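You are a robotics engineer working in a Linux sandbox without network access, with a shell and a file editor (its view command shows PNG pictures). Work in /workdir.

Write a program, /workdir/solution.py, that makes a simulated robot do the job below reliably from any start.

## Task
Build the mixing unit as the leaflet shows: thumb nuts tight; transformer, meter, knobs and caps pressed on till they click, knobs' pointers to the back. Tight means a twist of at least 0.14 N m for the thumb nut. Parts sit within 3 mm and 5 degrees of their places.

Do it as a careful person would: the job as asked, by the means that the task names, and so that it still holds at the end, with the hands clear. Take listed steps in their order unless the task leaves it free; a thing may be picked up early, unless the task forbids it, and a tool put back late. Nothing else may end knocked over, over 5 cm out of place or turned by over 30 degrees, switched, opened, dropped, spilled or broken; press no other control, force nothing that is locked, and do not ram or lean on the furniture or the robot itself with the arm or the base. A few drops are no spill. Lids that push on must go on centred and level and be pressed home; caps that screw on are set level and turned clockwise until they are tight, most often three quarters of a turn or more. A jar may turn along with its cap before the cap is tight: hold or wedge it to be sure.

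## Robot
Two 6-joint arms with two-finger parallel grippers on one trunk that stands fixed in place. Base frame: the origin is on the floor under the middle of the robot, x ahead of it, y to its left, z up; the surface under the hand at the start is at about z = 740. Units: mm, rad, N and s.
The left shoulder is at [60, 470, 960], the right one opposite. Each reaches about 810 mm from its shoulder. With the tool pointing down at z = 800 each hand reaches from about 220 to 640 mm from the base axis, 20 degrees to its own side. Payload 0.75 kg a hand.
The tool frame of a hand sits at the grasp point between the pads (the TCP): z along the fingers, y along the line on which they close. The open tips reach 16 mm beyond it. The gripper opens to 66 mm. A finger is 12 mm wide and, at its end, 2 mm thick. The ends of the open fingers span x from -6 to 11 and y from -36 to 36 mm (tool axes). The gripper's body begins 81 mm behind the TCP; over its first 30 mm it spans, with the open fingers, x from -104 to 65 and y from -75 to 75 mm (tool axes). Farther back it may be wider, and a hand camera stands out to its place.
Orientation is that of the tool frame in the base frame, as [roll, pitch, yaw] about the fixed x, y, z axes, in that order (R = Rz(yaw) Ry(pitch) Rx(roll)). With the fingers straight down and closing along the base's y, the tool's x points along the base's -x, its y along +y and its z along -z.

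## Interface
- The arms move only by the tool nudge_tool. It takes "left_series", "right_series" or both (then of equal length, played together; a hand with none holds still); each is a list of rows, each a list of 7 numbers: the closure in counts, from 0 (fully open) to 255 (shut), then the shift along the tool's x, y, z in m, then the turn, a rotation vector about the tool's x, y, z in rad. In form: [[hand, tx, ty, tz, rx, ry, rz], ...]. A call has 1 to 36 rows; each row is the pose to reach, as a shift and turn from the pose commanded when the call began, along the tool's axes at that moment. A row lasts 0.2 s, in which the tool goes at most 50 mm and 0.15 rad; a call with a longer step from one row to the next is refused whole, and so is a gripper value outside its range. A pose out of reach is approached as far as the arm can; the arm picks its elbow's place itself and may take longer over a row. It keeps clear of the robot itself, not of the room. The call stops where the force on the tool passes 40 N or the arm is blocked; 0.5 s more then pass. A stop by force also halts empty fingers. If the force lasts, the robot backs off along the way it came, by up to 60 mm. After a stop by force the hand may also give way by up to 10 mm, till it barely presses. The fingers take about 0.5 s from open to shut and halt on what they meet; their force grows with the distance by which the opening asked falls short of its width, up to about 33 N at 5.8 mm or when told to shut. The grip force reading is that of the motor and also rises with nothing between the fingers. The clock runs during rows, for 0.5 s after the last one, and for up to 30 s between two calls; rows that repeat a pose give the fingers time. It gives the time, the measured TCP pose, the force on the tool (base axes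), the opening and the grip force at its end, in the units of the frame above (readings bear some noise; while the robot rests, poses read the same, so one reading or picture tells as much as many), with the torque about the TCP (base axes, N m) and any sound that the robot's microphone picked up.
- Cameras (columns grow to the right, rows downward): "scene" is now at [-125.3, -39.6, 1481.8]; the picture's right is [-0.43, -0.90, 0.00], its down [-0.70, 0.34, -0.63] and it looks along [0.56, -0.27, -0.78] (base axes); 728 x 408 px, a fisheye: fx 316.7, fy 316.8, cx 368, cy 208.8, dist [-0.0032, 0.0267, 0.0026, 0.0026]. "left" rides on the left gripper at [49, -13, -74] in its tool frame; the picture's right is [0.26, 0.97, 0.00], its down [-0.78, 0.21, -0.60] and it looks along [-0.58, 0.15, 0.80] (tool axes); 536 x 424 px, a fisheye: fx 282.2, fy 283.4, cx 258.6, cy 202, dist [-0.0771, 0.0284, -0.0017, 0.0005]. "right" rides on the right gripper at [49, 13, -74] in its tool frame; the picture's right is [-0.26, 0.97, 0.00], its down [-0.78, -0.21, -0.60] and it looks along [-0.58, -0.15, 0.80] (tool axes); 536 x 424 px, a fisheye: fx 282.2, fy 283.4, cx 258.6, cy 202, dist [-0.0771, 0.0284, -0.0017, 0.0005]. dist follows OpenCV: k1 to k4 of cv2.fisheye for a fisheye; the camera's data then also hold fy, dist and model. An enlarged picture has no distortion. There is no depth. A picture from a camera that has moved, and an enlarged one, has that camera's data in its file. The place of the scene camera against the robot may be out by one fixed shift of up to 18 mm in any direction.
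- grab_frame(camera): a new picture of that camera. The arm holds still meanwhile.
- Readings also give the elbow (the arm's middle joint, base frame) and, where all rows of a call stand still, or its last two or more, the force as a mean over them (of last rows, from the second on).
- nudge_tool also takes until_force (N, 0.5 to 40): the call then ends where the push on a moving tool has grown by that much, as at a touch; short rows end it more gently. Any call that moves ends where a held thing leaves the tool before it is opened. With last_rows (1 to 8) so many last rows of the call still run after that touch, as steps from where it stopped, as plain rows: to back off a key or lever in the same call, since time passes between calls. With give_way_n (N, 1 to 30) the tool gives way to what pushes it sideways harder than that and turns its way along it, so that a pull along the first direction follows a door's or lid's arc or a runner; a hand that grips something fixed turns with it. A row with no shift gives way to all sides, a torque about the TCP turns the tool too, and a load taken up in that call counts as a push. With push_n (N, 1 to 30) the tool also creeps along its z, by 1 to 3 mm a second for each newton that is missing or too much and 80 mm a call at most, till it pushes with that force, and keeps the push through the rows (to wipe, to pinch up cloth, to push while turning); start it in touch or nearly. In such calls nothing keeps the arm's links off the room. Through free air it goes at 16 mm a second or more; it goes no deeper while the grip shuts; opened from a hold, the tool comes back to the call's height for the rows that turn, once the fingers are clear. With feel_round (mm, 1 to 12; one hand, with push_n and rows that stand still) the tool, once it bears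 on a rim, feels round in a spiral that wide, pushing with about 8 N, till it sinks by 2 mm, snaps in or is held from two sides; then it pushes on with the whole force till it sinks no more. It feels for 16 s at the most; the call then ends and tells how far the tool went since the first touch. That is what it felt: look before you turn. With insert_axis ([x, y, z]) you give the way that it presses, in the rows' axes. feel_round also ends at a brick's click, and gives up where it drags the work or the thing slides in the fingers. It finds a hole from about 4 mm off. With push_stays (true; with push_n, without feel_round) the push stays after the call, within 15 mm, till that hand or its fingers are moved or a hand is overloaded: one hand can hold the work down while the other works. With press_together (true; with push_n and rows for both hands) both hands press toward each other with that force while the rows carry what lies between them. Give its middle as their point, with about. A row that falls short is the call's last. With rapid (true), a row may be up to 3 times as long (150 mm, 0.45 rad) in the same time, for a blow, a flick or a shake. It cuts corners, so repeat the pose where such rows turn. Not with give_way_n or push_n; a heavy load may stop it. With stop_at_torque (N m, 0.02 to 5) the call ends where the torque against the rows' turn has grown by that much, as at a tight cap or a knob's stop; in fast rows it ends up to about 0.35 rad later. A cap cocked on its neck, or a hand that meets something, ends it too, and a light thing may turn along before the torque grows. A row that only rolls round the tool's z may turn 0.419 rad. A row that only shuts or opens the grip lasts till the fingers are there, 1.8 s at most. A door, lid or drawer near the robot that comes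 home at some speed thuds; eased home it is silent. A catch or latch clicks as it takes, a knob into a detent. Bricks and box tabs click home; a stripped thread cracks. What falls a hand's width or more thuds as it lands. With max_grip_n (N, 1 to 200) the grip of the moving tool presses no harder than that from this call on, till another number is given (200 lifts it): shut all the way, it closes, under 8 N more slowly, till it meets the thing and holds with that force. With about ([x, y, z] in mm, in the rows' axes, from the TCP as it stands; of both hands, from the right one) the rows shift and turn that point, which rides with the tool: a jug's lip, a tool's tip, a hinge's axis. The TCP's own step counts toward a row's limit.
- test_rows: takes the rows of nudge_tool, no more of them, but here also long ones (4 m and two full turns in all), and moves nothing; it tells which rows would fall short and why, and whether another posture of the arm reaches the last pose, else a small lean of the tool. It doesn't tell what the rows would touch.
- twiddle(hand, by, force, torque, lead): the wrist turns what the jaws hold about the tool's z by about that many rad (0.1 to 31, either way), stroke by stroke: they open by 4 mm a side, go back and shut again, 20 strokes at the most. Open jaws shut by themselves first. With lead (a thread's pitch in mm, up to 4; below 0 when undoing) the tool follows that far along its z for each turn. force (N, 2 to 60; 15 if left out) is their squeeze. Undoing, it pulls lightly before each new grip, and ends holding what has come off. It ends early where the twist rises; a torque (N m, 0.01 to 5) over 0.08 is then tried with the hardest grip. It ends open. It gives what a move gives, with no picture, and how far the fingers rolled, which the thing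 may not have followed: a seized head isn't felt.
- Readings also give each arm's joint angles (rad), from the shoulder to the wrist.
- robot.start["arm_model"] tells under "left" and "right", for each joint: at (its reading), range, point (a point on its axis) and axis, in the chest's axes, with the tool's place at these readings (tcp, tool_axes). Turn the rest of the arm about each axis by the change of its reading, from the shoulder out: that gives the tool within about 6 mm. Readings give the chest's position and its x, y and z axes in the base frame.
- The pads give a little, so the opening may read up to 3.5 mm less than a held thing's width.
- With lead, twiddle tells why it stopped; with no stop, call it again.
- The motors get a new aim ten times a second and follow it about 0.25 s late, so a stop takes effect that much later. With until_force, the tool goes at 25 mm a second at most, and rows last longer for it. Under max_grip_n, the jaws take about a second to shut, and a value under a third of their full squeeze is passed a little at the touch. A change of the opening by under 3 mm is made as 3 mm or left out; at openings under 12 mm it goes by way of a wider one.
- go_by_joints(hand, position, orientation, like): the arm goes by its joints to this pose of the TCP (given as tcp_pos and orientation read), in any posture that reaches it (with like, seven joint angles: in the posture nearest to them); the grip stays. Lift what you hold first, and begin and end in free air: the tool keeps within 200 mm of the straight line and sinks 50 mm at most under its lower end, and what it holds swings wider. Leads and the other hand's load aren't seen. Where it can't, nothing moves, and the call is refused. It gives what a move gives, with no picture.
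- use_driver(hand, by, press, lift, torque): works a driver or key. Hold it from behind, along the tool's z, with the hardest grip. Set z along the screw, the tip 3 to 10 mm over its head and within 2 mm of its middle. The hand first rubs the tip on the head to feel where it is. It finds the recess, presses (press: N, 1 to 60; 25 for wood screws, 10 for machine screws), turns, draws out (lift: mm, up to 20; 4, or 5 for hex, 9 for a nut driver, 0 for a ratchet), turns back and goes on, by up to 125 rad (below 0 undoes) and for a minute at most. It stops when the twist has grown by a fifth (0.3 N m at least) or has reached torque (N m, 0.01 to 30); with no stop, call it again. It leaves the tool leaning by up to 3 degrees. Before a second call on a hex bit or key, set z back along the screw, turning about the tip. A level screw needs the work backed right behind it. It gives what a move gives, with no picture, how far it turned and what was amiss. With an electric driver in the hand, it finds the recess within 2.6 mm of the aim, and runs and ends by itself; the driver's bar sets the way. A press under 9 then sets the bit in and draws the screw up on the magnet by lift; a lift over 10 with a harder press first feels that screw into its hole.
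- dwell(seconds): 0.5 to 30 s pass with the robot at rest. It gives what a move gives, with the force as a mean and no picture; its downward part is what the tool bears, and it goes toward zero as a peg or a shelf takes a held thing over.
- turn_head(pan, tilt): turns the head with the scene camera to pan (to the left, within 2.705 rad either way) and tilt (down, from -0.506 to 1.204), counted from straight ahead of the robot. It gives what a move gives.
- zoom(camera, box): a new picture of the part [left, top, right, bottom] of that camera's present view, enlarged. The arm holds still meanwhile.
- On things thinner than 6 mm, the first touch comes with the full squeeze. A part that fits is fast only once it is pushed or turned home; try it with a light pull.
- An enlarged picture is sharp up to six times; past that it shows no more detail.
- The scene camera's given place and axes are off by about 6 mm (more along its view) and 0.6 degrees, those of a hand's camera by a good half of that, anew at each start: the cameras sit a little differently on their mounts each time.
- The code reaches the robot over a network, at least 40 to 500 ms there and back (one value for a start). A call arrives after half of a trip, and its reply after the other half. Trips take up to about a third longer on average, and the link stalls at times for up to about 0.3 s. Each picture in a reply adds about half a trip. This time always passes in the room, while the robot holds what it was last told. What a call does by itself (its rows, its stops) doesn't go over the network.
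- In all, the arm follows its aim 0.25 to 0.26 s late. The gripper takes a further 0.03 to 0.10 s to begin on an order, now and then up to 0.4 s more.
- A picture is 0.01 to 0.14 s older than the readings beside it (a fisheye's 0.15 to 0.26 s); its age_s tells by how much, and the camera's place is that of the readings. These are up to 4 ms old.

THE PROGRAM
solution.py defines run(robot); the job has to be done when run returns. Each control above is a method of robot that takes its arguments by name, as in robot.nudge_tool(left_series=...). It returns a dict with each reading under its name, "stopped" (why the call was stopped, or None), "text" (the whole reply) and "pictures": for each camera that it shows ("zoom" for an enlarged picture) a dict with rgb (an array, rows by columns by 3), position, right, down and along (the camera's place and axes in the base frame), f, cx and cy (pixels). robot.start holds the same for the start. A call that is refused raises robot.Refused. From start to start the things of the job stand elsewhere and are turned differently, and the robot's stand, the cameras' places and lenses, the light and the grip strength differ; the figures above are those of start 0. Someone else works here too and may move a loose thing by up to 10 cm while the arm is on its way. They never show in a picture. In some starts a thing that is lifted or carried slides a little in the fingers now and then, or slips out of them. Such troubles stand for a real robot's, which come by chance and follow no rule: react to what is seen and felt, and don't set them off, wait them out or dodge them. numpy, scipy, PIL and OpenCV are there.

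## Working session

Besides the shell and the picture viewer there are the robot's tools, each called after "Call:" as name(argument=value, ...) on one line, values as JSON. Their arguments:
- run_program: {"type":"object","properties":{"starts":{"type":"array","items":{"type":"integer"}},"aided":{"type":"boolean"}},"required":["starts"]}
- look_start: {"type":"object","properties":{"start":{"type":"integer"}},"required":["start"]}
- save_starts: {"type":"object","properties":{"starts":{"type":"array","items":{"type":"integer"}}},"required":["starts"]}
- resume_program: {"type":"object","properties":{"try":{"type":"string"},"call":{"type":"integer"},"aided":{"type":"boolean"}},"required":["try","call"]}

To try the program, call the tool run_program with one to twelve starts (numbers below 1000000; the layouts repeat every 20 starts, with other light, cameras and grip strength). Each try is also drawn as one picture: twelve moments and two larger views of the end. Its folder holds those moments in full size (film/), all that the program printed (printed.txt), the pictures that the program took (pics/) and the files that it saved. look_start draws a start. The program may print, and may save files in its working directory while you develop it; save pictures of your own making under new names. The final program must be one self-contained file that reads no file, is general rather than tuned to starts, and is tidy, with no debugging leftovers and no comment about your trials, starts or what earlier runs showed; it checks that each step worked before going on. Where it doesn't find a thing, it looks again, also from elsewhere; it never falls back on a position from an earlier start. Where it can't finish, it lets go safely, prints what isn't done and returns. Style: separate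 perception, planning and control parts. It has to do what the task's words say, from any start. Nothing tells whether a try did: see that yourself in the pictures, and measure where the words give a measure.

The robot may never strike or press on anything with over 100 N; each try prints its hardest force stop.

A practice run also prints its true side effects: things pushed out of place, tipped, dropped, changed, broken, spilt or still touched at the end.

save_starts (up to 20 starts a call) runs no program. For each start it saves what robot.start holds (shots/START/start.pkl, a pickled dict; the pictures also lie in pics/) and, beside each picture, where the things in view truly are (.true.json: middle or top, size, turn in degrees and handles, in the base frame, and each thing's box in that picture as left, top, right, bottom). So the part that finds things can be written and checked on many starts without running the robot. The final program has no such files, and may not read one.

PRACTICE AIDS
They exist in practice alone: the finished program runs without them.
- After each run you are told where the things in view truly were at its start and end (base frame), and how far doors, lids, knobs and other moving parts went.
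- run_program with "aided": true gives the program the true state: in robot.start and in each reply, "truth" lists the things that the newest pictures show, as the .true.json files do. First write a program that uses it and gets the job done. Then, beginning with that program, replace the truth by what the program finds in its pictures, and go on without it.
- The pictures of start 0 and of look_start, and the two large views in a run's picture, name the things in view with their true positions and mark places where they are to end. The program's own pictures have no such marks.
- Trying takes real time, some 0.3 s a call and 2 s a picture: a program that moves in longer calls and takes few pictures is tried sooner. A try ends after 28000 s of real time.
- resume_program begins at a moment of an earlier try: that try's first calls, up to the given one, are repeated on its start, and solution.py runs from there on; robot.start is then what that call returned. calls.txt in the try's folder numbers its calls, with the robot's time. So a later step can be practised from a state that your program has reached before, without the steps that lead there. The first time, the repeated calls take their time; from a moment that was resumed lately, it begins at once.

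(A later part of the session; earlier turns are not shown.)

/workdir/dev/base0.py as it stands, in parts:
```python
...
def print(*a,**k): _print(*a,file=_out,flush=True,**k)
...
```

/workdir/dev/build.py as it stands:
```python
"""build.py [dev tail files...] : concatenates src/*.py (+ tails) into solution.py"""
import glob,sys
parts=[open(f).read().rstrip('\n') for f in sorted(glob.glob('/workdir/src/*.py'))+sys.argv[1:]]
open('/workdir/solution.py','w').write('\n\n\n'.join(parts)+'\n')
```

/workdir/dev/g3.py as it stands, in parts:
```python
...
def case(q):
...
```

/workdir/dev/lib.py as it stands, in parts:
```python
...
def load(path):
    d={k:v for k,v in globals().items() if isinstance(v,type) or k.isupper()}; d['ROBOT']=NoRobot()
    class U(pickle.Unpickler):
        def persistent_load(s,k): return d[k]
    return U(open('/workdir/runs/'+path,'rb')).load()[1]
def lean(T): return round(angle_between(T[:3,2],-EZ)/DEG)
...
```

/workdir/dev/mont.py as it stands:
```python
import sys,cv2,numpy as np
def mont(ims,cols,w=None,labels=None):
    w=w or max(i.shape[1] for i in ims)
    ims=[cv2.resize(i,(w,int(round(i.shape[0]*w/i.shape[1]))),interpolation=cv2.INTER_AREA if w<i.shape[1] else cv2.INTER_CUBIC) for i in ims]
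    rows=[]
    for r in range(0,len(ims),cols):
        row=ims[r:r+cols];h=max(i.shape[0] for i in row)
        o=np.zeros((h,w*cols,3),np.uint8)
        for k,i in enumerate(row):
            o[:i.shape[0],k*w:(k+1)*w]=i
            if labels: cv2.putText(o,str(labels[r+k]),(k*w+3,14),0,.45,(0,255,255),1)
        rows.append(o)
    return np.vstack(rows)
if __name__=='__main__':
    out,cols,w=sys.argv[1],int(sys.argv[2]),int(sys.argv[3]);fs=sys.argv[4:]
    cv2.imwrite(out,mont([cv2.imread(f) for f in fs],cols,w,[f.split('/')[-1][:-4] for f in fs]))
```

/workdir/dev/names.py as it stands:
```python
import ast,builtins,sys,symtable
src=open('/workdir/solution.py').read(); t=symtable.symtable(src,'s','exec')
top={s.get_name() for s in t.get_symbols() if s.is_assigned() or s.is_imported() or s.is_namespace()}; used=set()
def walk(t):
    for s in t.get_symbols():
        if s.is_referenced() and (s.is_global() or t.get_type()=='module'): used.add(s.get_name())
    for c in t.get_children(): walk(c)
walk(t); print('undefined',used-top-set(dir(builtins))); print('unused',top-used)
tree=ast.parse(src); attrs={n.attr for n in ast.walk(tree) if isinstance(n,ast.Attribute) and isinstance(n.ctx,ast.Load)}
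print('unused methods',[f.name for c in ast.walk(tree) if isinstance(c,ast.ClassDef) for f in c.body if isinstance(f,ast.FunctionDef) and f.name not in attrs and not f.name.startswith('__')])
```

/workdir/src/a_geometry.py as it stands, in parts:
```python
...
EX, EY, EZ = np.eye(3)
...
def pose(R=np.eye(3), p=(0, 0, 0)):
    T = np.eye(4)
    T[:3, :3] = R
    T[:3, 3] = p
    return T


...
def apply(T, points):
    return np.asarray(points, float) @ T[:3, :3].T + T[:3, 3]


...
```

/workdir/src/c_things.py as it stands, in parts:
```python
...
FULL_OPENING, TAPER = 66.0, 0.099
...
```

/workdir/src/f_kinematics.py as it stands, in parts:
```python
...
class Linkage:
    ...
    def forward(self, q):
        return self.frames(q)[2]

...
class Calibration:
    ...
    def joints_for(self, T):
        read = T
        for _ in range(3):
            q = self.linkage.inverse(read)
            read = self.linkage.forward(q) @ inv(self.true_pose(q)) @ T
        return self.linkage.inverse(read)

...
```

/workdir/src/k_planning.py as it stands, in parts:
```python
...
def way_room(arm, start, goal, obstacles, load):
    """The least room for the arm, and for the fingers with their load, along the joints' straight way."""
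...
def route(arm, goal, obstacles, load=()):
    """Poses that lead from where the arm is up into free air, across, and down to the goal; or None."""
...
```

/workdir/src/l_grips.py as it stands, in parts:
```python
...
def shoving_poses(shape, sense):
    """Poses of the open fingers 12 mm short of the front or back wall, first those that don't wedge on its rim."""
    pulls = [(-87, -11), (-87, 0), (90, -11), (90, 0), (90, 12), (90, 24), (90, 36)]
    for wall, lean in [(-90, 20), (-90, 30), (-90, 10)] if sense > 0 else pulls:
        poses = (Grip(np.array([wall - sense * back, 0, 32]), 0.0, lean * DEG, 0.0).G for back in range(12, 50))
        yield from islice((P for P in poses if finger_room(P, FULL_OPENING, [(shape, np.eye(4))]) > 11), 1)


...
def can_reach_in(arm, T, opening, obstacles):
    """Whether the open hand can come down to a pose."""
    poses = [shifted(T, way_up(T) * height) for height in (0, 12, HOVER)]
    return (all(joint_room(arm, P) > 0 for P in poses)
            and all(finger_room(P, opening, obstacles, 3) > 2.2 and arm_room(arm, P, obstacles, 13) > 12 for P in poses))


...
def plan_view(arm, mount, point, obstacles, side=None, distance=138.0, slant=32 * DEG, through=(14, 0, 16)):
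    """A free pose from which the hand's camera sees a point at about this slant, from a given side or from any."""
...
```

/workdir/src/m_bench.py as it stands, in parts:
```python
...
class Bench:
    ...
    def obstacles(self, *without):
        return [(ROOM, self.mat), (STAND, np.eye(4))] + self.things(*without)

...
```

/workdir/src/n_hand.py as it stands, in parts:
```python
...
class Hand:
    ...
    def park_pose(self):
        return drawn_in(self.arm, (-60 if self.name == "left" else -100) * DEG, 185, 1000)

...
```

```bash
cd /workdir; cat src/p_job.py src/m_bench.py
```

```text
# =====================================================================================
# The job, step by step
# =====================================================================================

BOARD_PLACE, PANEL_PLACE = pose(p=(0, 0, BOARD_LEVEL)), pose(p=(0, 0, PANEL_LEVEL))
UPRIGHT_REACH = 573.0
TRIES = 6


class Job:
    def __init__(self, bench):
        self.bench, self.case, self.hand = bench, bench.case, bench.right
        self.troubled = False
        self.drawn = 0.0
        self.mounted = {}
        self.clicked = set()

    def steps(self):
        """What is to be done, in the leaflet's order."""
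        def fitting(step, seats):
            return [(f"the {seat.name} at {seat.place[:2, 3]}", partial(step, seat)) for seat in seats]

        return ([(f"the {hand.name} hand's calibration", hand.calibrate) for hand in self.bench.hands]
                + [("the board", self.seat_board)] + fitting(self.press_on, BOARD_SEATS)
                + [("the panel", self.seat_panel)] + fitting(self.screw_on, NUT_SEATS)
                + fitting(self.press_on, KNOB_SEATS + CAP_SEATS) + [("the unit's return to its place", self.push_case_back)])

    def attempt(self, step):
        """Tries a step a few times; gives whether it got done."""
        for _ in range(TRIES):
            try:
                if self.troubled:
                    self.bench.recover()
                    self.troubled = False
                step()
                return True
            except (Trouble, self.bench.robot.Refused) as trouble:
                print(f"Trouble: {trouble}.")
                log('TROUBLE', trouble)
                self.troubled = True
        return False

    def stud_reach(self, T):
        """How far the right arm has to reach for the farthest stud of the case."""
        return np.linalg.norm((apply(T, np.c_[STUDS, np.zeros(4)]) - self.hand.arm.shoulder)[:, :2], axis=1).max()

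    def draw_case_near(self):
        """Pulls the case so far forward that the upright right hand reaches all of its studs."""
        mat = self.bench.mat
        for _ in range(3):
            T = self.case.T
            square = pose(mat[:3, :3], T[:3, 3])
            for needed in range(0, 200, 2):
                goal = square @ pose(p=-EX * needed)
                back = (inv(mat) @ goal)[0, 3]
                if back < -116 or (back < 22 and self.stud_reach(goal) < UPRIGHT_REACH):
                    break
            log('case needs', needed)
            if needed < 14:
                return
            self.hand.shove(self.case, goal)
            self.drawn += gap(self.case.T, T)[0]

    def push_case_back(self):
        if self.drawn > 15:
            T = self.case.T
            self.hand.shove(self.case, T @ pose(p=EX * self.drawn))
            self.drawn -= gap(self.case.T, T)[0]
        if self.drawn > 30:
            raise Trouble("the unit did not slide back")

    def plan_move(self, hand, fixture, grips, start, goal):
        around = self.bench.obstacles(fixture)
        return next(carries(hand.arm, start, grips, seat_goals(goal, 2 * np.pi),
                            around + [(fixture.shape, start)], around + [(fixture.shape, goal)]), None)

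    def plan_board(self, start):
        return self.plan_move(self.hand, self.bench.board, board_grips("right"), start, self.case.T @ BOARD_PLACE)

    def bring_board_near(self, cost):
        """Has the left hand set the board down where the right hand takes it at less than this cost, if it can."""
        bench, board = self.bench, self.bench.board
        options = []
        for shift in grid([0, -15, -30, -45], [-30, -45, -60, -85], [0]):
            T = shifted(board.T, bench.mat[:3, :3] @ shift)
            if distance_to(bench.things(board), footprint(board, T)) > 8:
                first, second = self.plan_move(bench.left, board, board_grips("left"), board.T, T), self.plan_board(T)
                if first and second and second.cost < cost:
                    options.append((0.5 * first.cost + second.cost, first))
        if options:
            plan = min(options, key=lambda option: option[0])[1]
            log('near', plan.goal[:2, 3] - board.T[:2, 3], angle_between(plan.grip.G[:3, 2], -EZ) / DEG)
            bench.left.take(board, plan.grip)
            bench.left.put_down(plan.goal)

    def lower_into_case(self, fixture, plan, place, entry, clearance, aside):
        hand = self.hand
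        log('grip', plan.cost, angle_between(plan.grip.G[:3, 2], -EZ) / DEG)
        hand.take(fixture, plan.grip)
        hand.carry_to(shifted(plan.goal, aside))
        hand.sight(self.case, hand.check_hold()[0])
        hand.enter_fixture(place, entry, clearance, aside)
        hand.let_go()
        self.bench.fixtures.remove(fixture)
        self.case.shape.add(fixture.shape, place[:3, 3])
        self.case.shape.drop_covered_edges()

    def seat_board(self):
        board = self.bench.board
        self.draw_case_near()
        plan = self.plan_board(board.T)
        if not plan or plan.cost > 1.7:
            self.bring_board_near(plan.cost - 0.3 if plan else np.inf)
            plan = self.plan_board(board.T)
        if not plan:
            raise Trouble("the board is out of reach")
        self.lower_into_case(board, plan, BOARD_PLACE, PEG_TOP - BOARD_LEVEL, 4.5, EZ * 18)

    def seat_panel(self):
        panel = self.bench.panel
        self.draw_case_near()
        plan = self.plan_move(self.hand, panel, panel_grips(), panel.T, self.case.T @ PANEL_PLACE)
        if not plan:
            raise Trouble("the panel is out of reach")
        self.lower_into_case(panel, plan, PANEL_PLACE, STUD_TOP - PANEL_LEVEL, 7.0, np.array([15, 90, 16]))

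    def plan_fit(self, part, seat, leans):
        if part.tilt > STEEP:
            return None
        goals = seat_goals(self.case.T @ seat.place, part.kind.period)
        grips = part_grips(part, leans)
        return next(carries(self.hand.arm, part.T, grips, goals, self.bench.obstacles(), self.bench.obstacles(part)), None)

    def relays(self, part, T):
        """The ways for either hand to take a part that lies at T and leave it on a free spot, the best first."""
        bench, moved = self.bench, Part(part.kind, part.colour, T)
        spots = free_spots(self.hand.arm, bench.mat, bench.things(part), moved.centre)
        around = bench.obstacles(part)
        return heapq.merge(*(carries(hand.arm, T, part_grips(moved, TURNING_LEANS), resting_goals(part.kind, spots),
                                     around + [(part.shape, T)], around) for hand in bench.hands),
                           key=lambda plan: plan.cost)

    def plan_relay(self, part):
        """A move that leaves a part upright, or else one after which it can be set upright."""
        tried = []
        for plan in islice(self.relays(part, part.T), 300):
            if stands(plan.goal):
                return plan
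            if len(tried) < 12 and all(gap(plan.goal, other.goal)[1] > 0.6 for other in tried[-4:]):
                tried.append(plan)
                if any(stands(after.goal) for after in islice(self.relays(part, plan.goal), 1)):
                    return plan
        if not tried:
            raise Trouble(f"the {part.name} is out of reach")
        return tried[np.random.randint(len(tried))]

    def make_ready(self, seat):
        """Has a part laid anew till the right hand can take it for its seat; gives the part and the plan for that."""
        for moves in range(7):
            part = self.bench.find(seat)
            plan = self.plan_fit(part, seat, UPRIGHT_LEANS[:None if moves else 3])
            if plan:
                return part, plan
            if self.bench.inspect_neighbours(part):
                continue
            plan = self.plan_relay(part)
            log('relay', part.name, plan.hand, round(plan.cost, 2), [round(angle_between((T @ plan.grip.G)[:3, 2], -EZ) / DEG) for T in (part.T, plan.goal)], plan.goal[:3, 3], plan.goal[2, 2])
            hand = getattr(self.bench, plan.hand)
            hand.take(part, plan.grip)
            hand.put_down(plan.goal)
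        raise Trouble(f"the {seat.name} does not come to stand within reach")

    def set_on(self, seat):
        """Fetches a part for a seat that has none yet, and sets it on."""
        hand = self.hand
        if seat in self.mounted:
            self.mounted[seat].T = self.case.T @ seat.place
            return
        part, plan = self.make_ready(seat)
        log('fit', part.name, round(plan.cost, 2), round(angle_between(plan.grip.G[:3, 2], -EZ) / DEG))
        hand.take(part, plan.grip)
        clicks = hand.arm.clicks
        hand.enter_part(seat, inv(self.case.T) @ plan.goal)
        self.mounted[seat] = part
        if hand.arm.clicks > clicks:
            self.clicked.add(seat)
        hand.let_go()

    def standing(self, seat):
        """How high the part on a seat stands over its place. One that has not clicked and can't be seen there is lost."""
        bench, hand, part = self.bench, self.hand, self.mounted[seat]
        middle = apply(self.case.T @ seat.place, part.kind.middle)
        views = (plan_view(hand.arm, hand.camera.mount, middle, bench.obstacles(), side) for side in (-EX, EY, -EY))
        here = hand.arm.tool
        for T in chain([here] * (norm(here[:3, 3] - middle) < 90), (T for T in views if T is not None)):
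            if T is not here:
                hand.travel(T)
                hand.arm.open_to(50)
            offset = hand.look_at_mounted(part, seat)
            if offset is not None:
                return offset[2, 3]
        if seat in self.clicked:
            return 0.0
        bench.parts.remove(self.mounted.pop(seat))
        bench.lost_at = middle
        raise Trouble(f"the {part.name} has not stayed on its seat")

    def join(self, seat):
        part = self.mounted[seat]
        self.bench.parts.remove(part)
        self.bench.open_seats.remove(seat)
        self.case.shape.add(part.shape, seat.place[:3, 3])

    def press_on(self, seat):
        self.draw_case_near()
        self.set_on(seat)
        height = self.standing(seat)
        if seat not in self.clicked:
            if self.hand.press_top(self.mounted[seat], height):
                self.clicked.add(seat)
            height = self.standing(seat)
        if height > (seat.entry - 1 if seat in self.clicked else 0.6):
            self.clicked.discard(seat)
            raise Trouble(f"the {seat.name} has not gone home")
        self.join(seat)

    def screw_on(self, seat):
        self.draw_case_near()
        self.set_on(seat)
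        self.standing(seat)
        self.hand.screw_down(self.mounted[seat])
        if self.standing(seat) > 3.6:
            raise Trouble("the thumb nut has seized before it is down")
        self.join(seat)

    def leave(self):
        """Puts down what the hands still hold, and takes them clear."""
        self.attempt(lambda: [hand.park() for hand in self.bench.hands])


def run(robot):
    robot = wrapped(robot)
    bench = Bench(robot)
    try:
        bench.survey()
    except Trouble as trouble:
        print(f"Nothing is done: {trouble}.")
        return
    carry_out(Job(bench), 0)


def carry_out(job, first):
    steps = job.steps()
    for k in range(first, len(steps)):
        log('STEP', k, steps[k][0])
        if not job.attempt(steps[k][1]):
            print(f"Not done: {steps[k][0]} and the {len(steps) - k - 1} steps after it.")
            break
        checkpoint(f's{k}', job)
    job.leave()
    log('END', k)
# =====================================================================================
# The bench: the robot's hands and head, and what is known about the things on the table
# =====================================================================================


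class Trouble(Exception):
    """A step did not go as planned; it may be tried again."""


class Bench:
    def __init__(self, robot):
        self.robot = robot
        self.head = Camera(robot, "scene")
        self.left, self.right = Hand(self, "left"), Hand(self, "right")
        self.hands = (self.left, self.right)
        self.mat = None
        self.case = Fixture("case", copy.deepcopy(CASE), (179.4, 259.2), CASE_RIM, 0.0, 0.72)
        self.board = Fixture("board", BOARD, (150, 210), BOARD_THICKNESS, 1.0, 0.62)
        self.panel = Fixture("panel", PANEL, (180, 260), PANEL_THICKNESS, 3.5, 0.78)
        self.fixtures = [self.case, self.board, self.panel]
        self.parts = []
        self.open_seats = BOARD_SEATS + NUT_SEATS + KNOB_SEATS + CAP_SEATS
        self.doubts, self.blanks = [], []
        self.lost_at = None

    @property
    def kinds(self):
        """The kinds of the parts that are still loose."""
        return [kind for kind in KINDS if any(seat.kind is kind for seat in self.open_seats)]

    def things(self, *without):
        """The shapes and poses of all that lies on the table."""
        return [(thing.shape, thing.T) for thing in self.fixtures + self.parts
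                if thing not in without and not self.is_held(thing)]

    def is_held(self, thing):
        return any(thing is hand.held for hand in self.hands)

    def obstacles(self, *without):
        return [(ROOM, self.mat), (STAND, np.eye(4))] + self.things(*without)

    def survey(self):
        for hand in (self.right, self.left):
            hand.draw_back()
        self.note_parts(self.map_table())

    def head_pictures(self, wide):
        pictures = [self.head.enlarged(wide, apply(self.mat, (-20, y, 0)), 400) for y in (-350, -100, 150, 400)]
        for picture in pictures:
            picture.blockers = arm_blockers(self.left.arm) + arm_blockers(self.right.arm)
        return pictures

    def map_table(self):
        """Finds the mat and the three large things on it, and levels the head's camera by them."""
        for head in (None, (-0.3, 0.9), (-0.6, 0.8), (0.1, 0.8)):
            if head:
                self.robot.turn_head(pan=head[0], tilt=head[1])
            wide = self.head.wide()
            self.mat = laid_flat(find_mat(wide, [wide], LOOSE).T)
            tiles = self.head_pictures(wide)
            for sigma in (LOOSE, [5, 5, 2, 0.005, 0.005, 0.03]):
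                fits = {fixture: find_fixture(fixture, wide, tiles, self.mat, sigma) for fixture in self.fixtures}
                fits = {fixture: fit for fixture, fit in fits.items() if fit and fit.score > 0.64}
                log('map', [round(fit.score, 2) for fit in fits.values()])
                if fits:
                    change = levelling([(f.size, fit.T) for f, fit in fits.items()], wide.camera[:3, 3])
                    self.head.correct(change, [wide, *tiles])
            mat = find_mat(wide, tiles, FLAT)
            log('mat', mat.score)
            if len(fits) == len(self.fixtures) and mat.score > 0.5:
                self.mat = mat.T
                for fixture, fit in fits.items():
                    T = laid_flat(change @ fit.T)
                    fixture.T = fit_edges(fixture.shape, T, nearest_first(tiles, T[:3, 3]), FLAT, (4, 3)).T
                return tiles
        raise Trouble("the mat, the case, the board or the panel is not to be seen")

    def note_parts(self, pictures):
        """Adds the small parts in these pictures that are not yet known, and the spots that it can't make out."""
        fixtures = self.things(*self.parts)
        for picture in pictures:
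            picture.blockers += [(shape, T, 1.0) for shape, T in fixtures]
        for picture in pictures:
            for point in spots_in(picture, self.mat):
                if (nearest_first(pictures, point)[0] is picture and distance_to(fixtures, point[None] - EZ * 6) > 6
                        and distance_to(self.things(), point[None]) > 4):
                    part = recognise(picture, point, self.mat, self.kinds)
                    if part and part.score > 0.65 and distance_to(self.things(), part.centre[None]) > 4:
                        self.parts.append(part)
                    elif room_on_table(self.mat, point) > 12 and all(norm(point - d) > 12 for d in self.doubts + self.blanks):
                        self.doubts.append(point)
        log('parts', [(p.name, p.centre.round().tolist(), round(p.tilt / DEG)) for p in self.parts], 'doubts', len(self.doubts))

    def view_for(self, point, *how):
        """The hand that is best placed to look at a point, and its pose for that."""
        for hand in sorted(self.hands, key=lambda hand: norm(point - hand.arm.shoulder) + 120 * hand.parked):
            T = plan_view(hand.arm, hand.camera.mount, point, self.obstacles(), *how)
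            if T is not None:
                return hand, T
        return None, None

    def view(self, point, expected, side=None):
        """The part near a point as it looks from close by, or None."""
        hand, T = self.view_for(point, side, 138.0, (32 if side is None else 45) * DEG)
        if not hand:
            return None
        hand.travel(T)
        if hand.arm.opening < 45:
            hand.arm.open_to(50)
        picture = hand.close_up(point, 85)
        part = None
        for aside in (0 * EX, None, 14 * EX, -14 * EX, 14 * EY, -14 * EY):
            seed = point + aside if aside is not None else part.centre if part else None
            other = recognise(picture, seed, self.mat, self.kinds, expected) if seed is not None else None
            part = max(filter(None, (part, other)), key=lambda p: p.merit, default=None)
            if part and part.is_sure and (aside is None or (part.score > 0.8 and norm(part.centre - seed) < 6)):
                break
        log('    view', hand.name, part and (part.name, round(part.score, 2), round(part.merit), part.centre.round(1), round(part.tilt / DEG), round(part.end_margin), round(part.spin_margin)))
        snap(picture, [(part.shape, part.T)] if part else [], 'view')
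        return part if part and part.is_sure else None

    def inspect(self, point, expected=None):
        """Puts what a close look shows at a place instead of what was known of it."""
        part = self.view(point, expected)
        for side in (part.T[:3, 2], -part.T[:3, 2]) if part and abs(part.T[2, 2]) < 0.6 else ():
            if part.top_margin < 15:
                other = self.view(part.centre, part.kind, side)
                part = other if other and other.top_margin > part.top_margin else part
        places = [point, part.centre] if part else [point]
        self.parts = [p for p in self.parts if all(norm((p.centre - place)[:2]) > 11 for place in places)]
        self.doubts = [d for d in self.doubts if all(norm((d - place)[:2]) > 14 for place in places)]
        if part:
            part.inspected = True
            self.parts.append(part)
        else:
            self.blanks.append(point)
        return part

    def scan(self, point):
        hand, T = self.view_for(point, None, 240.0, 20 * DEG, (36, 0, 16))
        if hand:
            hand.travel(T)
            self.note_parts([hand.close_up(point, 240)])

    def look_from_head(self):
        """Finds the large things anew, and any parts that are not yet known."""
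        for hand in self.hands:
            if not isinstance(hand.held, Fixture):
                hand.park()
        wide = self.head.wide()
        tiles = self.head_pictures(wide)
        for fixture in self.fixtures:
            if not self.is_held(fixture):
                fit = refind_fixture(fixture, wide, tiles, self.mat)
                log('   refound', fixture.name, round(fit.score, 2), difference(fit.T, fixture.T) * SC)
                fixture.T = laid_flat(fit.T) if fit.score > 0.6 else fixture.T
        self.note_parts(tiles)

    def recover(self):
        """After a trouble: the hands back off, the table is looked over, and what they hold is put down."""
        for hand in self.hands:
            hand.back_off()
        self.look_from_head()
        for hand in self.hands:
            if hand.held:
                hand.put_aside()

    def looks(self):
        """Ever more thorough looks for parts, with a pause after each: round where one was lost, or from the corners in."""
        places = apply(self.mat, grid([-115, 55], np.arange(-420, 440, 170), [0]))
        if self.lost_at is None:
            places = sorted(places, key=lambda place: -norm(place - apply(self.mat, (150, 30, 0))))
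        else:
            places = [self.lost_at, *sorted(places, key=lambda place: norm(place - self.lost_at))]
            self.blanks = [blank for blank in self.blanks if norm(blank - self.lost_at) > 110]
        for place in [*places[:2], None, *places[2:]]:
            yield self.look_from_head() if place is None else self.scan(place)
            self.doubts.sort(key=lambda doubt: norm(doubt - places[0]))
            while self.doubts and place is not places[0]:
                yield self.inspect(self.doubts.pop(0))
        self.blanks = []
        for part in list(self.parts):
            yield self.inspect(part.centre)

    def search(self, seat):
        """Looks about till a part for a seat is known."""
        for _ in chain([None], self.looks()):
            if any(map(seat.takes, self.parts)):
                break
        self.lost_at = None

    def find(self, seat):
        """A part for a seat, freshly seen from close by."""
        for _ in range(4):
            self.search(seat)
            known = min(filter(seat.takes, self.parts), key=lambda p: norm(p.centre - self.right.arm.shoulder), default=None)
            if known is None:
                break
            part = known if known.inspected else self.inspect(known.centre, known.kind)
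            if part and seat.takes(part):
                return part
            self.lost_at = known.centre
        raise Trouble(f"no {seat.name} is to be seen")

    def inspect_neighbours(self, part):
        """Has a close look at what lies in the way of the fingers round a part; gives whether there was any such."""
        neighbours = [p for p in self.parts if not p.inspected and p is not part and norm(p.centre - part.centre) < 60]
        for neighbour in neighbours:
            self.inspect(neighbour.centre, neighbour.kind)
        return bool(neighbours)
```

```bash
cd /workdir; cat src/l_grips.py dev/tail.py; cat dev/r2.py
```

```text
# =====================================================================================
# Planning: how to hold a thing, where to put it down, and from where to look at it
# =====================================================================================

HOVER, FINGER_GAP = 38.0, 9.0
UPRIGHT_LEANS = np.array([0, 12, -12, 24, -24, 34]) * DEG
TURNING_LEANS = np.outer([1, -1], [0, 12, 24, 34, 42, 49, 56, 64, 75, 90, 110, 130, 150, 180]).ravel()[1:-1] * DEG
Plan = namedtuple("Plan", "cost hand grip goal")


class Grip:
    """The pose G of the tool in the frame of the thing that it holds, the pose in which it comes to it, and the width.

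    The fingers come so many spare mm wider than that, and sink by so much more before they shut.
    """

    spares, sink = (13, 8), 0.0

    def __init__(self, point, yaw, lean, width, cost=0.0, depth=0.0):
        R = tool_axes(yaw, lean, yaw)
        self.G = self.coming = pose(R, point + R[:, 2] * depth - R @ PAD)
        self.yaw, self.width, self.cost = yaw, width, cost
        self.opening = None

    def variants(self, up):
        """The grip itself and, where its fingers would close aslant, one that comes more level and rights the thing."""
        yield self
        line = self.G[:3, 1]
        if 4 * DEG < abs(np.arcsin(line @ up)) < 30 * DEG:
            other = copy.copy(self)
            turn = unit(np.cross(up, line)) * np.clip(np.arcsin(line @ up), -13 * DEG, 13 * DEG)
            other.coming, other.cost = turned(self.G, rot(turn), apply(self.G, PAD)), self.cost + 0.4
            yield other


def board_grips(name):
    """Grips on flat bodies nearly level with the board's middle, across which it can't swing."""
    point, width = ((*MASTER_AT, 5.5), 15.7) if name == "right" else ((-14, CHANNELS["red"], 6.5), 11.7)
    for lean in np.arange(-32, 37, 4) * DEG:
        for yaw in (0, np.pi):
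            yield Grip(point + EZ * 4 * abs(lean), yaw, lean, width)


def panel_grips():
    """Grips with the tips down on the plate, on the right handle's front leg, which leans flat against the lower finger."""
    for lean, cost in ((10, 0.0), (0, 0.15), (20, 0.15), (-10, 0.4)):
        grip = Grip(np.array([-32.5, -117, 7.5]), 0.0, lean * DEG, 8.0, cost)
        grip.G = grip.coming = turned(grip.G, rx(TAPER), apply(grip.G, PAD))
        grip.spares, grip.sink = (9,), 6.0
        yield grip


def shoving_poses(shape, sense):
    """Poses of the open fingers 12 mm short of the front or back wall, first those that don't wedge on its rim."""
    pulls = [(-87, -11), (-87, 0), (90, -11), (90, 0), (90, 12), (90, 24), (90, 36)]
    for wall, lean in [(-90, 20), (-90, 30), (-90, 10)] if sense > 0 else pulls:
        poses = (Grip(np.array([wall - sense * back, 0, 32]), 0.0, lean * DEG, 0.0).G for back in range(12, 50))
        yield from islice((P for P in poses if finger_room(P, FULL_OPENING, [(shape, np.eye(4))]) > 11), 1)


def part_grips(part, leans):
    """Grips on the sides of a part, leaning about the line on which the fingers close.

    A knob has twenty flats, and a corner at its pointer. Held by the corners it would turn in the fingers.
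    """
    kind = part.kind
    first = 9 * DEG if part.period else heading(part.T[2, :3])
    spins = first + np.arange(0, 360, 18) * DEG if kind.is_round else np.arange(4) * np.pi / 2
    deepest = min(4.0, kind.middle[2] - 5)
    for spin in spins:
        crosswise = kind.period > 0 and abs(np.cos(spin)) < 0.45
        width = kind.size[0 if crosswise else 1]
        for lean in leans:
            for less in (0, 2.2, 4.4):
                cost = 0.06 * less ** 2 + 0.25 * crosswise
                yield from Grip(kind.middle, spin, lean, width, cost, deepest - less).variants(part.T[2, :3])


def as_held(grip, T):
    """Where a thing that lay at T in the tool's frame lies once the fingers have squared it and drawn it between them."""
    point = apply(grip.G, PAD)
    T = turned(T, turn_onto(T[:3, :3] @ grip.G[:3, 1], EY), apply(T, point))
    return shifted(T, -EY * apply(T, point)[1])


def way_up(T):
    """The direction nearest to straight up in which the open fingers leave what is between them."""
    return unit(EZ - T[2, 1] * T[:3, 1])


def awkwardness(arm, poses):
    """A cost for each pose of the tool: it grows with the lean, the stretch of the arm and the turn of the wrist."""
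    wrists = poses[:, :3, 3] - poses[:, :3, 2] * HAND + EZ * HOVER - arm.shoulder
    stretch = np.linalg.norm(wrists, axis=1)
    lean = np.arccos(np.clip(-poses[:, 2, 2], -1, 1))
    turn = wrap(np.arctan2(-poses[:, 0, 1], poses[:, 1, 1]) - np.arctan2(wrists[:, 1], wrists[:, 0]))
    cost = 0.2 * lean + (lean / 0.8) ** 2 + 0.03 * turn ** 2 + (np.maximum(stretch - 550, 0) / 60) ** 2
    return np.where((stretch < WRIST_REACH) & (lean < 1.0), cost, np.inf)


def can_reach_in(arm, T, opening, obstacles):
    """Whether the open hand can come down to a pose."""
    poses = [shifted(T, way_up(T) * height) for height in (0, 12, HOVER)]
    return (all(joint_room(arm, P) > 0 for P in poses)
            and all(finger_room(P, opening, obstacles, 3) > 2.2 and arm_room(arm, P, obstacles, 13) > 12 for P in poses))


def clear_above(T, opening, obstacles):
    """The pose over a grip at which the fingers are well clear of everything."""
    poses = [shifted(T, way_up(T) * height) for height in np.arange(HOVER, 90, 8)]
    return next((P for P in poses if finger_room(P, opening, obstacles) > 13), poses[-1])


def carries(arm, start, grips, goals, around_start, around_goal):
    """The grips and goals with which the arm can take a thing from its start and leave it, the best first.

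    goals gives, for a grip, the poses at which the thing may be left and their costs.
    """
    options = []
    for grip in grips:
        taking = grip.cost + awkwardness(arm, (start @ grip.coming)[None])[0]
        if np.isfinite(taking):
            poses, costs = goals(grip)
            costs = costs + taking + awkwardness(arm, poses @ grip.G)
            options += [(costs[i], grip, poses[i]) for i in np.argsort(costs)[:60] if np.isfinite(costs[i])]
    for cost, grip, goal in sorted(options, key=lambda option: option[0]):
        if grip.opening is None:
            grip.opening = next((grip.width + spare for spare in grip.spares
                                 if can_reach_in(arm, start @ grip.coming, grip.width + spare, around_start)), 0)
        if grip.opening and can_reach_in(arm, goal @ grip.G, grip.width + FINGER_GAP, around_goal):
            yield Plan(cost, arm.name, grip, goal)


def seat_goals(seat, period):
    """A seat in each of the turns that are as good."""
    poses = np.array([seat @ pose(rz(spin)) for spin in np.arange(0, 6.28, period or 20 * DEG)])
    return lambda grip: (poses, np.zeros(len(poses)))


def footprint(fixture, T):
    """Points that cover the underside of the case, the board or the panel."""
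    a, b = np.array(fixture.size) / 2
    return apply(T, grid(np.linspace(-a, a, 19), np.linspace(-b, b, 27), [5]))


def free_spots(arm, mat, things, near):
    """Clear places on the mat in easy reach of an arm, with a cost that grows as they are cramped or far from a point."""
    points = apply(mat, grid(np.arange(-145, 150, 10), np.arange(-410, 420, 10), [0]))
    reach = np.linalg.norm((points - arm.shoulder)[:, :2], axis=1)
    points = points[(reach > 280) & (reach < 572)]
    room = np.min([shape.distance(apply(inv(T), points + EZ * 6)) for shape, T in things], 0)
    costs = np.maximum(55 - room, 0) / 40 + np.linalg.norm(points - near, axis=1) / 250
    spots = []
    for i in np.argsort(costs):
        if len(spots) < 7 and room[i] > 26 and all(norm(points[i] - other) > 35 for other, _ in spots):
            spots.append((points[i], costs[i]))
    return spots


def stands(T):
    return T[2, 2] > 0.9


def resting_goals(kind, spots):
    """A part on free spots: upright, so near to it that it tips up, or else lying."""
    def goals(grip):
        poses, costs = [], []
        for tilt, cost in ((0, 0), (14, 0.2), (-14, 0.2), (90, 4), (-90, 4)):
            R = rz(grip.yaw) @ ry(tilt * DEG) @ rz(-grip.yaw)
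            T = pose(R, -R @ kind.middle * (1, 1, 0) - EZ * (kind.skin @ R.T)[:, 2].min())
            for spot, cramp in spots:
                poses.append(pose(p=spot) @ YAWS @ T)
                costs.append(np.full(len(YAWS), cost + cramp))
        return np.concatenate(poses), np.concatenate(costs)
    return goals


YAWS = np.array([pose(rz(yaw)) for yaw in np.arange(0, 360, 24) * DEG])


def plan_view(arm, mount, point, obstacles, side=None, distance=138.0, slant=32 * DEG, through=(14, 0, 16)):
    """A free pose from which the hand's camera sees a point at about this slant, from a given side or from any."""
    poses = np.array([view_pose(mount, point, distance, tool_axes(yaw, lean * DEG, yaw + aside * DEG), through)
                      for yaw in np.arange(0, 360, 20) * DEG for lean in (0, 12, 24, 36) for aside in (0, 60, -60, 180)])
    to_eye = unit(poses[:, :3, :3] @ mount[:3, 3] + poses[:, :3, 3] - point)
    if side is None:
        off = np.arccos(to_eye[:, 2]) - slant
    else:
        off = np.arccos(np.clip(to_eye @ (unit(side * (1, 1, 0)) * np.sin(slant) + EZ * np.cos(slant)), -1, 1))
    costs = 0.5 * awkwardness(arm, poses) + 6 * off ** 2
    return next((poses[i] for i in np.argsort(costs)
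                 if np.isfinite(costs[i]) and is_free(arm, poses[i], 50, obstacles, 15)), None)


# ---- dev harness ----
import pickle, time, sys, os, io, traceback
np.set_printoptions(precision=2, suppress=True, linewidth=170)
_out = open('out.txt', 'w')
T0 = time.time()
def log(*a):
    import builtins
    builtins.print(f'[{RB.n if RB else 0} {time.time()-T0:.0f}s]', *a, file=_out, flush=True)
RB = None
class Rob:
    def __init__(s, r):
        s.r = r; s.start = r.start; s.Refused = r.Refused; s.n = 0; s.truth = {}; s.note(r.start); s.shots = []
    def note(s, reply):
        s.lasttruth = reply.get('truth') or getattr(s, 'lasttruth', [])
    def __getattr__(s, k):
        f = getattr(s.r, k)
        def call(**kw):
            r = f(**kw); s.n += 1; s.note(r)
            ex = [l for l in r['text'].split('\n') if not l.startswith(('left', 'right', 'chest', 'head', 't:', 'stops so', 'every row'))]
            if ex and k not in ('grab_frame', 'zoom'): log('   >>', k, ' | '.join(ex)[:400])
            return r
        return call
def wrapped(robot):
    global RB
    RB = Rob(robot); return RB
def truth(name): return [t for t in RB.lasttruth if t['name'] == name]
def dump(name, obj): pickle.dump(obj, open(name, 'wb'))
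def plain(p): return dict(rgb=p.rgb, f=p.f[0], fy=p.f[1], cx=p.centre[0], cy=p.centre[1], dist=p.dist, model='fisheye' if p.dist is not None else None, camera=p.camera.copy())
def overlay(p, items, name):
    im = np.ascontiguousarray(p.rgb[..., ::-1]).copy()
    for k, (shape, T) in enumerate(items):
        for u in Outline(shape, T, p, 3000).pixels: cv2.circle(im, (int(u[0]*16), int(u[1]*16)), 9, [(255,0,255),(0,255,255),(255,255,0)][k%3], -1, cv2.LINE_AA, 4)
    cv2.imwrite(name, im)
def _known():
    g = globals(); d = {k: v for k, v in g.items() if isinstance(v, type) and v.__module__ == Shape.__module__ or (k.isupper() and type(v).__name__ in ('Shape', 'Kind'))}
    d['ROBOT'] = RB; return d
def checkpoint(name, obj):
    ids = {id(v): k for k, v in _known().items()}
    class P(pickle.Pickler):
        def persistent_id(s, o): return ids.get(id(o))
    with open(name + '.ck', 'wb') as f: P(f).dump((RB.n, obj))
    log('CHECKPOINT', name, 'call', RB.n)
def restore(path):
    d = _known()
    class U(pickle.Unpickler):
        def persistent_load(s, k): return d[k]
    RB.n, obj = U(open(path, 'rb')).load(); return obj
SC = np.array([1, 1, 1, 1e3, 1e3, 1e3])
def snap(p, items, tag):
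    os.makedirs('ov', exist_ok=True); overlay(p, items, f'ov/{RB.n:04d}_{tag}.jpg')
def resumed(robot, name):
    import glob
    return restore(sorted(glob.glob(f'/workdir/runs/*_start{os.getcwd().split("start")[-1]}/{name}.ck'))[-1])
exec(open('/workdir/dev/lib.py').read())
def facets(z,kind,T,level):
    a=np.linspace(0,2*np.pi,720,endpoint=False); r=kind.size[0]/2+np.linspace(-1.2,1.2,49)
    P=np.stack([r[None]*np.cos(a)[:,None],r[None]*np.sin(a)[:,None],np.full((720,49),level)],-1)
    v=z.sample(z.project(apply(T,P)))
    g=np.linalg.norm(cv2.GaussianBlur(np.diff(v,axis=1),(0,0),1.5),axis=2)
    e=r[g.argmax(1)]; w=g.max(1)
    eye=apply(inv(T),z.camera[:3,3]); far=(np.cos(a-heading(eye))<0.1)
    e=e-cv2.GaussianBlur(e[:,None],(0,0),25)[:,0]; e=np.clip(e,-.3,.3)*far
    return [(n,round(abs(c),3),round(np.angle(c)/n/DEG,1)) for n in range(8,34) for c in [(e*np.exp(1j*n*a)).sum()/far.sum()*2] if abs(c)>0.035]
for run,ck,calls in (('034_start140','s16',[(949,MASTER,MASTER_AT)]),):
    j=load(f'{run}/{ck}.ck'); h=j.bench.right
    for l in open(f'/workdir/runs/{run}/out.txt'):
        if 'mounted' in l and 'knob' in l:
            n=int(l[1:].split()[0])-1
            seat=next(s for s in j.mounted if s.name in l or (s.colour is None and s.kind is MASTER and 'master' in l)) if True else None
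            part=j.mounted[seat]
            w,z=close(h,run,n,40)
            fit=track(part.kind,part.T,z,[2,2,1,.02,.02,.1],3)
            print(seat.name,round(fit.score,2),facets(z,part.kind,fit.T,16.0))
            cv2.imwrite(f'/tmp/k{n}.png',overlay(z,[]))
```

```bash
cd /workdir; cat dev/lib.py dev/r1.py | head -120; cat dev/t; ls runs/034_start140/*.ck | tr '\n' ' '
```

```text
import pickle,sys,os,time,json
import glob
for _f in sorted(glob.glob('/workdir/src/*.py')):
    exec(compile(open(_f).read(),_f,'exec'))
np.set_printoptions(precision=2,suppress=True,linewidth=170)
from mont import mont
def camof(p):
    R=np.c_[p['right'],p['down'],p['along']];u,_,v=np.linalg.svd(R);return pose(u@v,p['position'])
def overlay(p,items,scale=1,box=None):
    im=cv2.resize(np.ascontiguousarray(p.rgb[...,::-1]),None,fx=scale,fy=scale,interpolation=cv2.INTER_CUBIC)
    for k,(shape,T) in enumerate(items):
        o=Outline(shape,T,p,3000)
        for u in (o.pixels+.5)*scale-.5: cv2.circle(im,(int(u[0]*16),int(u[1]*16)),10,[(255,0,255),(0,255,255),(255,255,0)][k%3],-1,cv2.LINE_AA,4)
    return im
def paramfit(build,par,free,obs,iters=6,reach=(6,4,3,3,3,3)):
    """obs: list of [T,[pictures]] ; joint fit of the shape's numbers and the poses"""
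    par=dict(par)
    for it in range(iters):
        S=build(par);Ss=[build({**par,k:par[k]+1e-3}) for k in free];n=len(free)
        H=np.eye(n+6*len(obs))*1e-3;b=np.zeros(len(H));sc=[]
        for i,(T,pics) in enumerate(obs):
            for p in pics:
                o=Outline(S,T,p,3000)
                if not len(o.index): continue
                o.find_edges(reach[it]);e,w=o.misfit(T,max(1.6,reach[it]*.7));eye=apply(inv(T),p.camera[:3,3]);sc.append(w.mean())
                Jp=np.stack([((p.project(apply(T,s.edge_points(eye)[o.index]))-o.pixels)*o.normals).sum(1)*1e3 if len(s.rows)==len(S.rows) else 0*e for s in Ss],1)
                J=np.c_[Jp,o.jacobian(T,T[:3,3])];ix=np.r_[:n,n+6*i:n+6*i+6]
                H[np.ix_(ix,ix)]+=J.T@(J*w[:,None]);b[ix]+=J.T@(w*e)
        H[:n,:n]+=np.eye(n)*.5
        d=np.linalg.solve(H,b)
        for k,v in zip(free,d): par[k]+=v
        for i,ob in enumerate(obs):
            s=d[n+6*i:n+6*i+6];ob[0]=shifted(turned(ob[0],rot(s[3:]),ob[0][:3,3]),s[:3])
    sg=np.sqrt(np.diag(np.linalg.inv(H)))[:n]*.5
    print(' '.join(f'{k}={par[k]:.2f}({s:.2f})' for k,s in zip(free,sg)));print('scores',np.array(sc))
    return par
def unplain(d): return Picture(d,d['camera'])

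SC = np.array([1, 1, 1, 1e3, 1e3, 1e3])
def log(*a): print(*a)
def snap(*a): pass
class NoRobot:
    class Refused(Exception): pass
def load(path):
    d={k:v for k,v in globals().items() if isinstance(v,type) or k.isupper()}; d['ROBOT']=NoRobot()
    class U(pickle.Unpickler):
        def persistent_load(s,k): return d[k]
    return U(open('/workdir/runs/'+path,'rb')).load()[1]
def lean(T): return round(angle_between(T[:3,2],-EZ)/DEG)
def shot(hand, run, n):
    """the wide picture of call n (pics numbering) and the zoom after it, in the frame of the work"""
    from PIL import Image
    out=[]
    for k,name in ((n,hand.name),(n+1,'zoom')):
        f=f'/workdir/runs/{run}/pics/{k:03d}_{name}'
        if not os.path.exists(f+'.json'): continue
        d=json.load(open(f+'.json')); d['rgb']=np.asarray(Image.open(f+'.png').convert('RGB'))
        if not out:
            hand.arm.read=given_pose(d)@inv(hand.camera.given_mount); hand.camera.correction=hand.arm.tool@hand.camera.mount@inv(given_pose(d)); hand.camera.blockers=[(hand_shape(20),hand.arm.tool,1.0)]
        out.append(hand.camera._picture(d))
    return out
class Replay:
    """hands out the pictures of a run in order"""
    Refused=NoRobot.Refused
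    def __init__(s,run,first=1):
        from PIL import Image
        s.start=pickle.load(open('/workdir/shots/1/start.pkl','rb')); s.files=[f for f in sorted(glob.glob(f'/workdir/runs/{run}/pics/*.json'),key=lambda f:int(f.split('/')[-1].split('_')[0])) if int(f.split('/')[-1].split('_')[0])>=first and 'true' not in f]
    def next(s,name):
        from PIL import Image
        f=s.files.pop(0); assert f.endswith(name+'.json'),f
        d=json.load(open(f)); d['rgb']=np.asarray(Image.open(f[:-4]+'png').convert('RGB')); return {'pictures':{name:d}}
    def grab_frame(s,camera): return s.next(camera)
    def zoom(s,camera,box): return s.next('zoom')
_maps={}
def picno(run,call):
    if run not in _maps:
        calls=[int(l.split()[0]) for l in open(f'/workdir/runs/{run}/calls.txt') if l.split()[-1] in ('grab_frame','zoom')]
        pics=sorted({int(f.split('/')[-1].split('_')[0]) for f in glob.glob(f'/workdir/runs/{run}/pics/*.png')}-{0})
        _maps[run]=dict(zip(calls[::-1],pics[::-1]))
    return _maps[run][call]
def close(hand,run,call,opening=45):
    """wide and zoom of the zoom call"""
    out=shot(hand,run,picno(run,call-1))
    for p in out: p.blockers=[(hand_shape(opening),hand.arm.tool,1.0)]
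    return out
exec(open('/workdir/dev/lib.py').read())
run='034_start141'
j=load(run+'/s10.ck'); b=j.bench; h=b.right; arm=h.arm


w,z=close(h,run,1208,50)
print('tool',arm.tool[:3,3],lean(arm.tool),arm.joints,'case',b.case.T[:3,3])
ob=b.obstacles(); here=arm.tool
start=roomier(arm,here,ob); print(arm_room(arm,here,ob),start[:3,3],arm_room(arm,start,ob))
arm.read=arm.linkage.forward(arm.calibration.joints_for(start))
for d in [np.array(x) for x in ([300,119,754.],[300,173,754.],[300,-700,754.])]:
    T=plan_view(arm,h.camera.mount,d,ob)
    if T is None: continue
    end=roomier(arm,T,ob); st=route(arm,end,ob)
    P=[arm.tool]+(st or [])
    print(d.round(),len(P)-1,[way_room(arm,a,c,ob,[]).round().tolist() for a,c in zip(P,P[1:])],[p[:3,3].round().tolist() for p in P[1:]], arm.linkage.inverse(P[1]) if st else None)
cv2.imwrite('/tmp/r59.png',overlay(w,[(b.case.shape,b.case.T)],1.5))
#!/bin/bash
# t RUN : steps and troubles of each start of a run
for d in /workdir/runs/$1_start*; do echo "== $(basename $d) $(tail -1 $d/out.txt | cut -c1-60) dips $(grep -c ' dip (' $d/out.txt) relays $(grep -c '] relay' $d/out.txt)"; awk '/STEP/{s=$4} /TROUBLE|>> .*(left the tool|thud|crack|leant|force)/{print "  step",s,$0}' $d/out.txt | cut -c1-${W:-170} | head -${N:-14}; grep -v Trouble $d/printed.txt | tail -${P:-4} | cut -c1-200; done
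runs/034_start140/s0.ck runs/034_start140/s1.ck runs/034_start140/s10.ck runs/034_start140/s11.ck runs/034_start140/s12.ck runs/034_start140/s13.ck runs/034_start140/s14.ck runs/034_start140/s15.ck runs/034_start140/s16.ck runs/034_start140/s2.ck runs/034_start140/s3.ck runs/034_start140/s4.ck runs/034_start140/s5.ck runs/034_start140/s6.ck runs/034_start140/s7.ck runs/034_start140/s8.ck runs/034_start140/s9.ck 
```

```bash
cd /workdir; cat > dev/r5.py <<'E'
exec(open('/workdir/dev/lib.py').read())
import time
for run,ck in (('034_start141','s10'),('034_start145','s5'),('034_start140','s1')):
    j=load(f'{run}/{ck}.ck'); b=j.bench; ob=b.obstacles()
    rng=np.random.default_rng(1)
    for h in b.hands:
        arm=h.arm; arm.aim_is_known=True
        pts=[p.centre for p in b.parts][:6]+[apply(b.case.T,(x,y,45)) for x,y in ((60,100),(-60,-100),(60,-100))]
        goals=[plan_view(arm,h.camera.mount,p,ob) for p in pts]; goals=[g for g in goals if g is not None]+[h.park_pose()]
        out=[]
        for i in rng.permutation(len(goals)):
            t=time.time(); st=route(arm,goals[i],ob); dt=time.time()-t
            P=[arm.tool]+(st or [])
            out.append((len(P)-1,round(dt,1),np.min([way_room(arm,a,c,ob,[]) for a,c in zip(P,P[1:])],0).round().tolist() if st else None))
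            arm.read=arm.linkage.forward(arm.calibration.joints_for(goals[i]))
        print(run,h.name,out)
    arm=b.right.arm
    for sense,d in ((-1,-60),(1,20)):
        goal=b.case.T@pose(p=EX*d)
        print(' shove',sense,[(P[:3,3].round().tolist(),lean(P),all(can_reach_in(arm,T@P,FULL_OPENING,o) for T,o in ((b.case.T,ob),(goal,ob[:2])))) for P in shoving_poses(b.case.shape,sense)])
E
cd dev && python3 r5.py 2>&1 | cut -c1-600
```

```text
034_start141 left [(3, 0.0, [40, 40])]
034_start141 right [(3, 0.0, [40.0, 15.0]), (3, 0.1, [40.0, 15.0]), (3, 0.1, [40.0, 26.0]), (3, 0.1, [40.0, 26.0]), (3, 0.0, [40.0, 27.0]), (3, 0.0, [40.0, 27.0]), (3, 0.0, [24.0, 27.0]), (3, 0.0, [24.0, 31.0]), (3, 0.1, [40.0, 22.0]), (3, 0.1, [40.0, 22.0])]
 shove -1 [([113.0, 0.0, 49.0], 11, False), ([112.0, 0.0, 50.0], 0, False), ([113.0, 0.0, 50.0], 12, True), ([116.0, 0.0, 49.0], 24, True), ([120.0, 0.0, 48.0], 36, False)]
 shove 1 [([-109.0, 0.0, 49.0], 20, True), ([-111.0, 0.0, 49.0], 30, True), ([-108.0, 0.0, 50.0], 10, True)]
034_start145 left [(3, 0.1, [40.0, 15.0]), (3, 0.1, [40.0, 15.0])]
034_start145 right [(3, 0.0, [40.0, 10.0]), (3, 0.1, [40.0, 10.0]), (3, 0.1, [40.0, 29.0]), (3, 0.1, [40.0, 29.0]), (3, 0.0, [40.0, 32.0]), (3, 0.0, [40.0, 32.0]), (3, 0.0, [40.0, 31.0]), (3, 0.1, [40.0, 33.0]), (3, 0.1, [40.0, 22.0]), (3, 0.1, [40.0, 22.0])]
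 shove -1 [([113.0, 0.0, 49.0], 11, True), ([112.0, 0.0, 50.0], 0, True), ([113.0, 0.0, 50.0], 12, True), ([116.0, 0.0, 49.0], 24, True), ([120.0, 0.0, 48.0], 36, False)]
 shove 1 [([-109.0, 0.0, 49.0], 20, True), ([-111.0, 0.0, 49.0], 30, True), ([-108.0, 0.0, 50.0], 10, True)]
034_start140 left [(3, 0.1, [39.0, 30.0]), (3, 0.0, [39.0, 23.0]), (3, 0.1, [40.0, 23.0])]
034_start140 right [(3, 0.1, [40, 40]), (3, 0.0, [40.0, 27.0]), (3, 0.1, [28.0, 24.0]), (3, 0.1, [28.0, 29.0]), (3, 0.1, [40.0, 25.0]), (3, 0.1, [39.0, 25.0]), (3, 0.0, [39.0, 26.0]), (3, 0.1, [40.0, 26.0]), (3, 0.1, [40.0, 26.0]), (3, 0.1, [40.0, 26.0])]
 shove -1 [([-65.0, 0.0, 49.0], 11, True), ([-65.0, 0.0, 50.0], 0, True), ([113.0, 0.0, 49.0], 11, False), ([112.0, 0.0, 50.0], 0, False), ([111.0, 0.0, 50.0], 12, False), ([113.0, 0.0, 49.0], 24, True), ([117.0, 0.0, 48.0], 36, False)]
 shove 1 [([-109.0, 0.0, 49.0], 20, False), ([-111.0, 0.0, 49.0], 30, False), ([-107.0, 0.0, 50.0], 10, True)]
```

```bash
cd /workdir; python3 dev/build.py dev/tail.py && python3 dev/names.py
```

```text
undefined set()
unused {'sys', 'traceback', 'plain', 'GAIN_X', 'truth', 'io', 'resumed', 'dump', 'run'}
unused methods ['on_level', 'persistent_id', 'persistent_load']
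```

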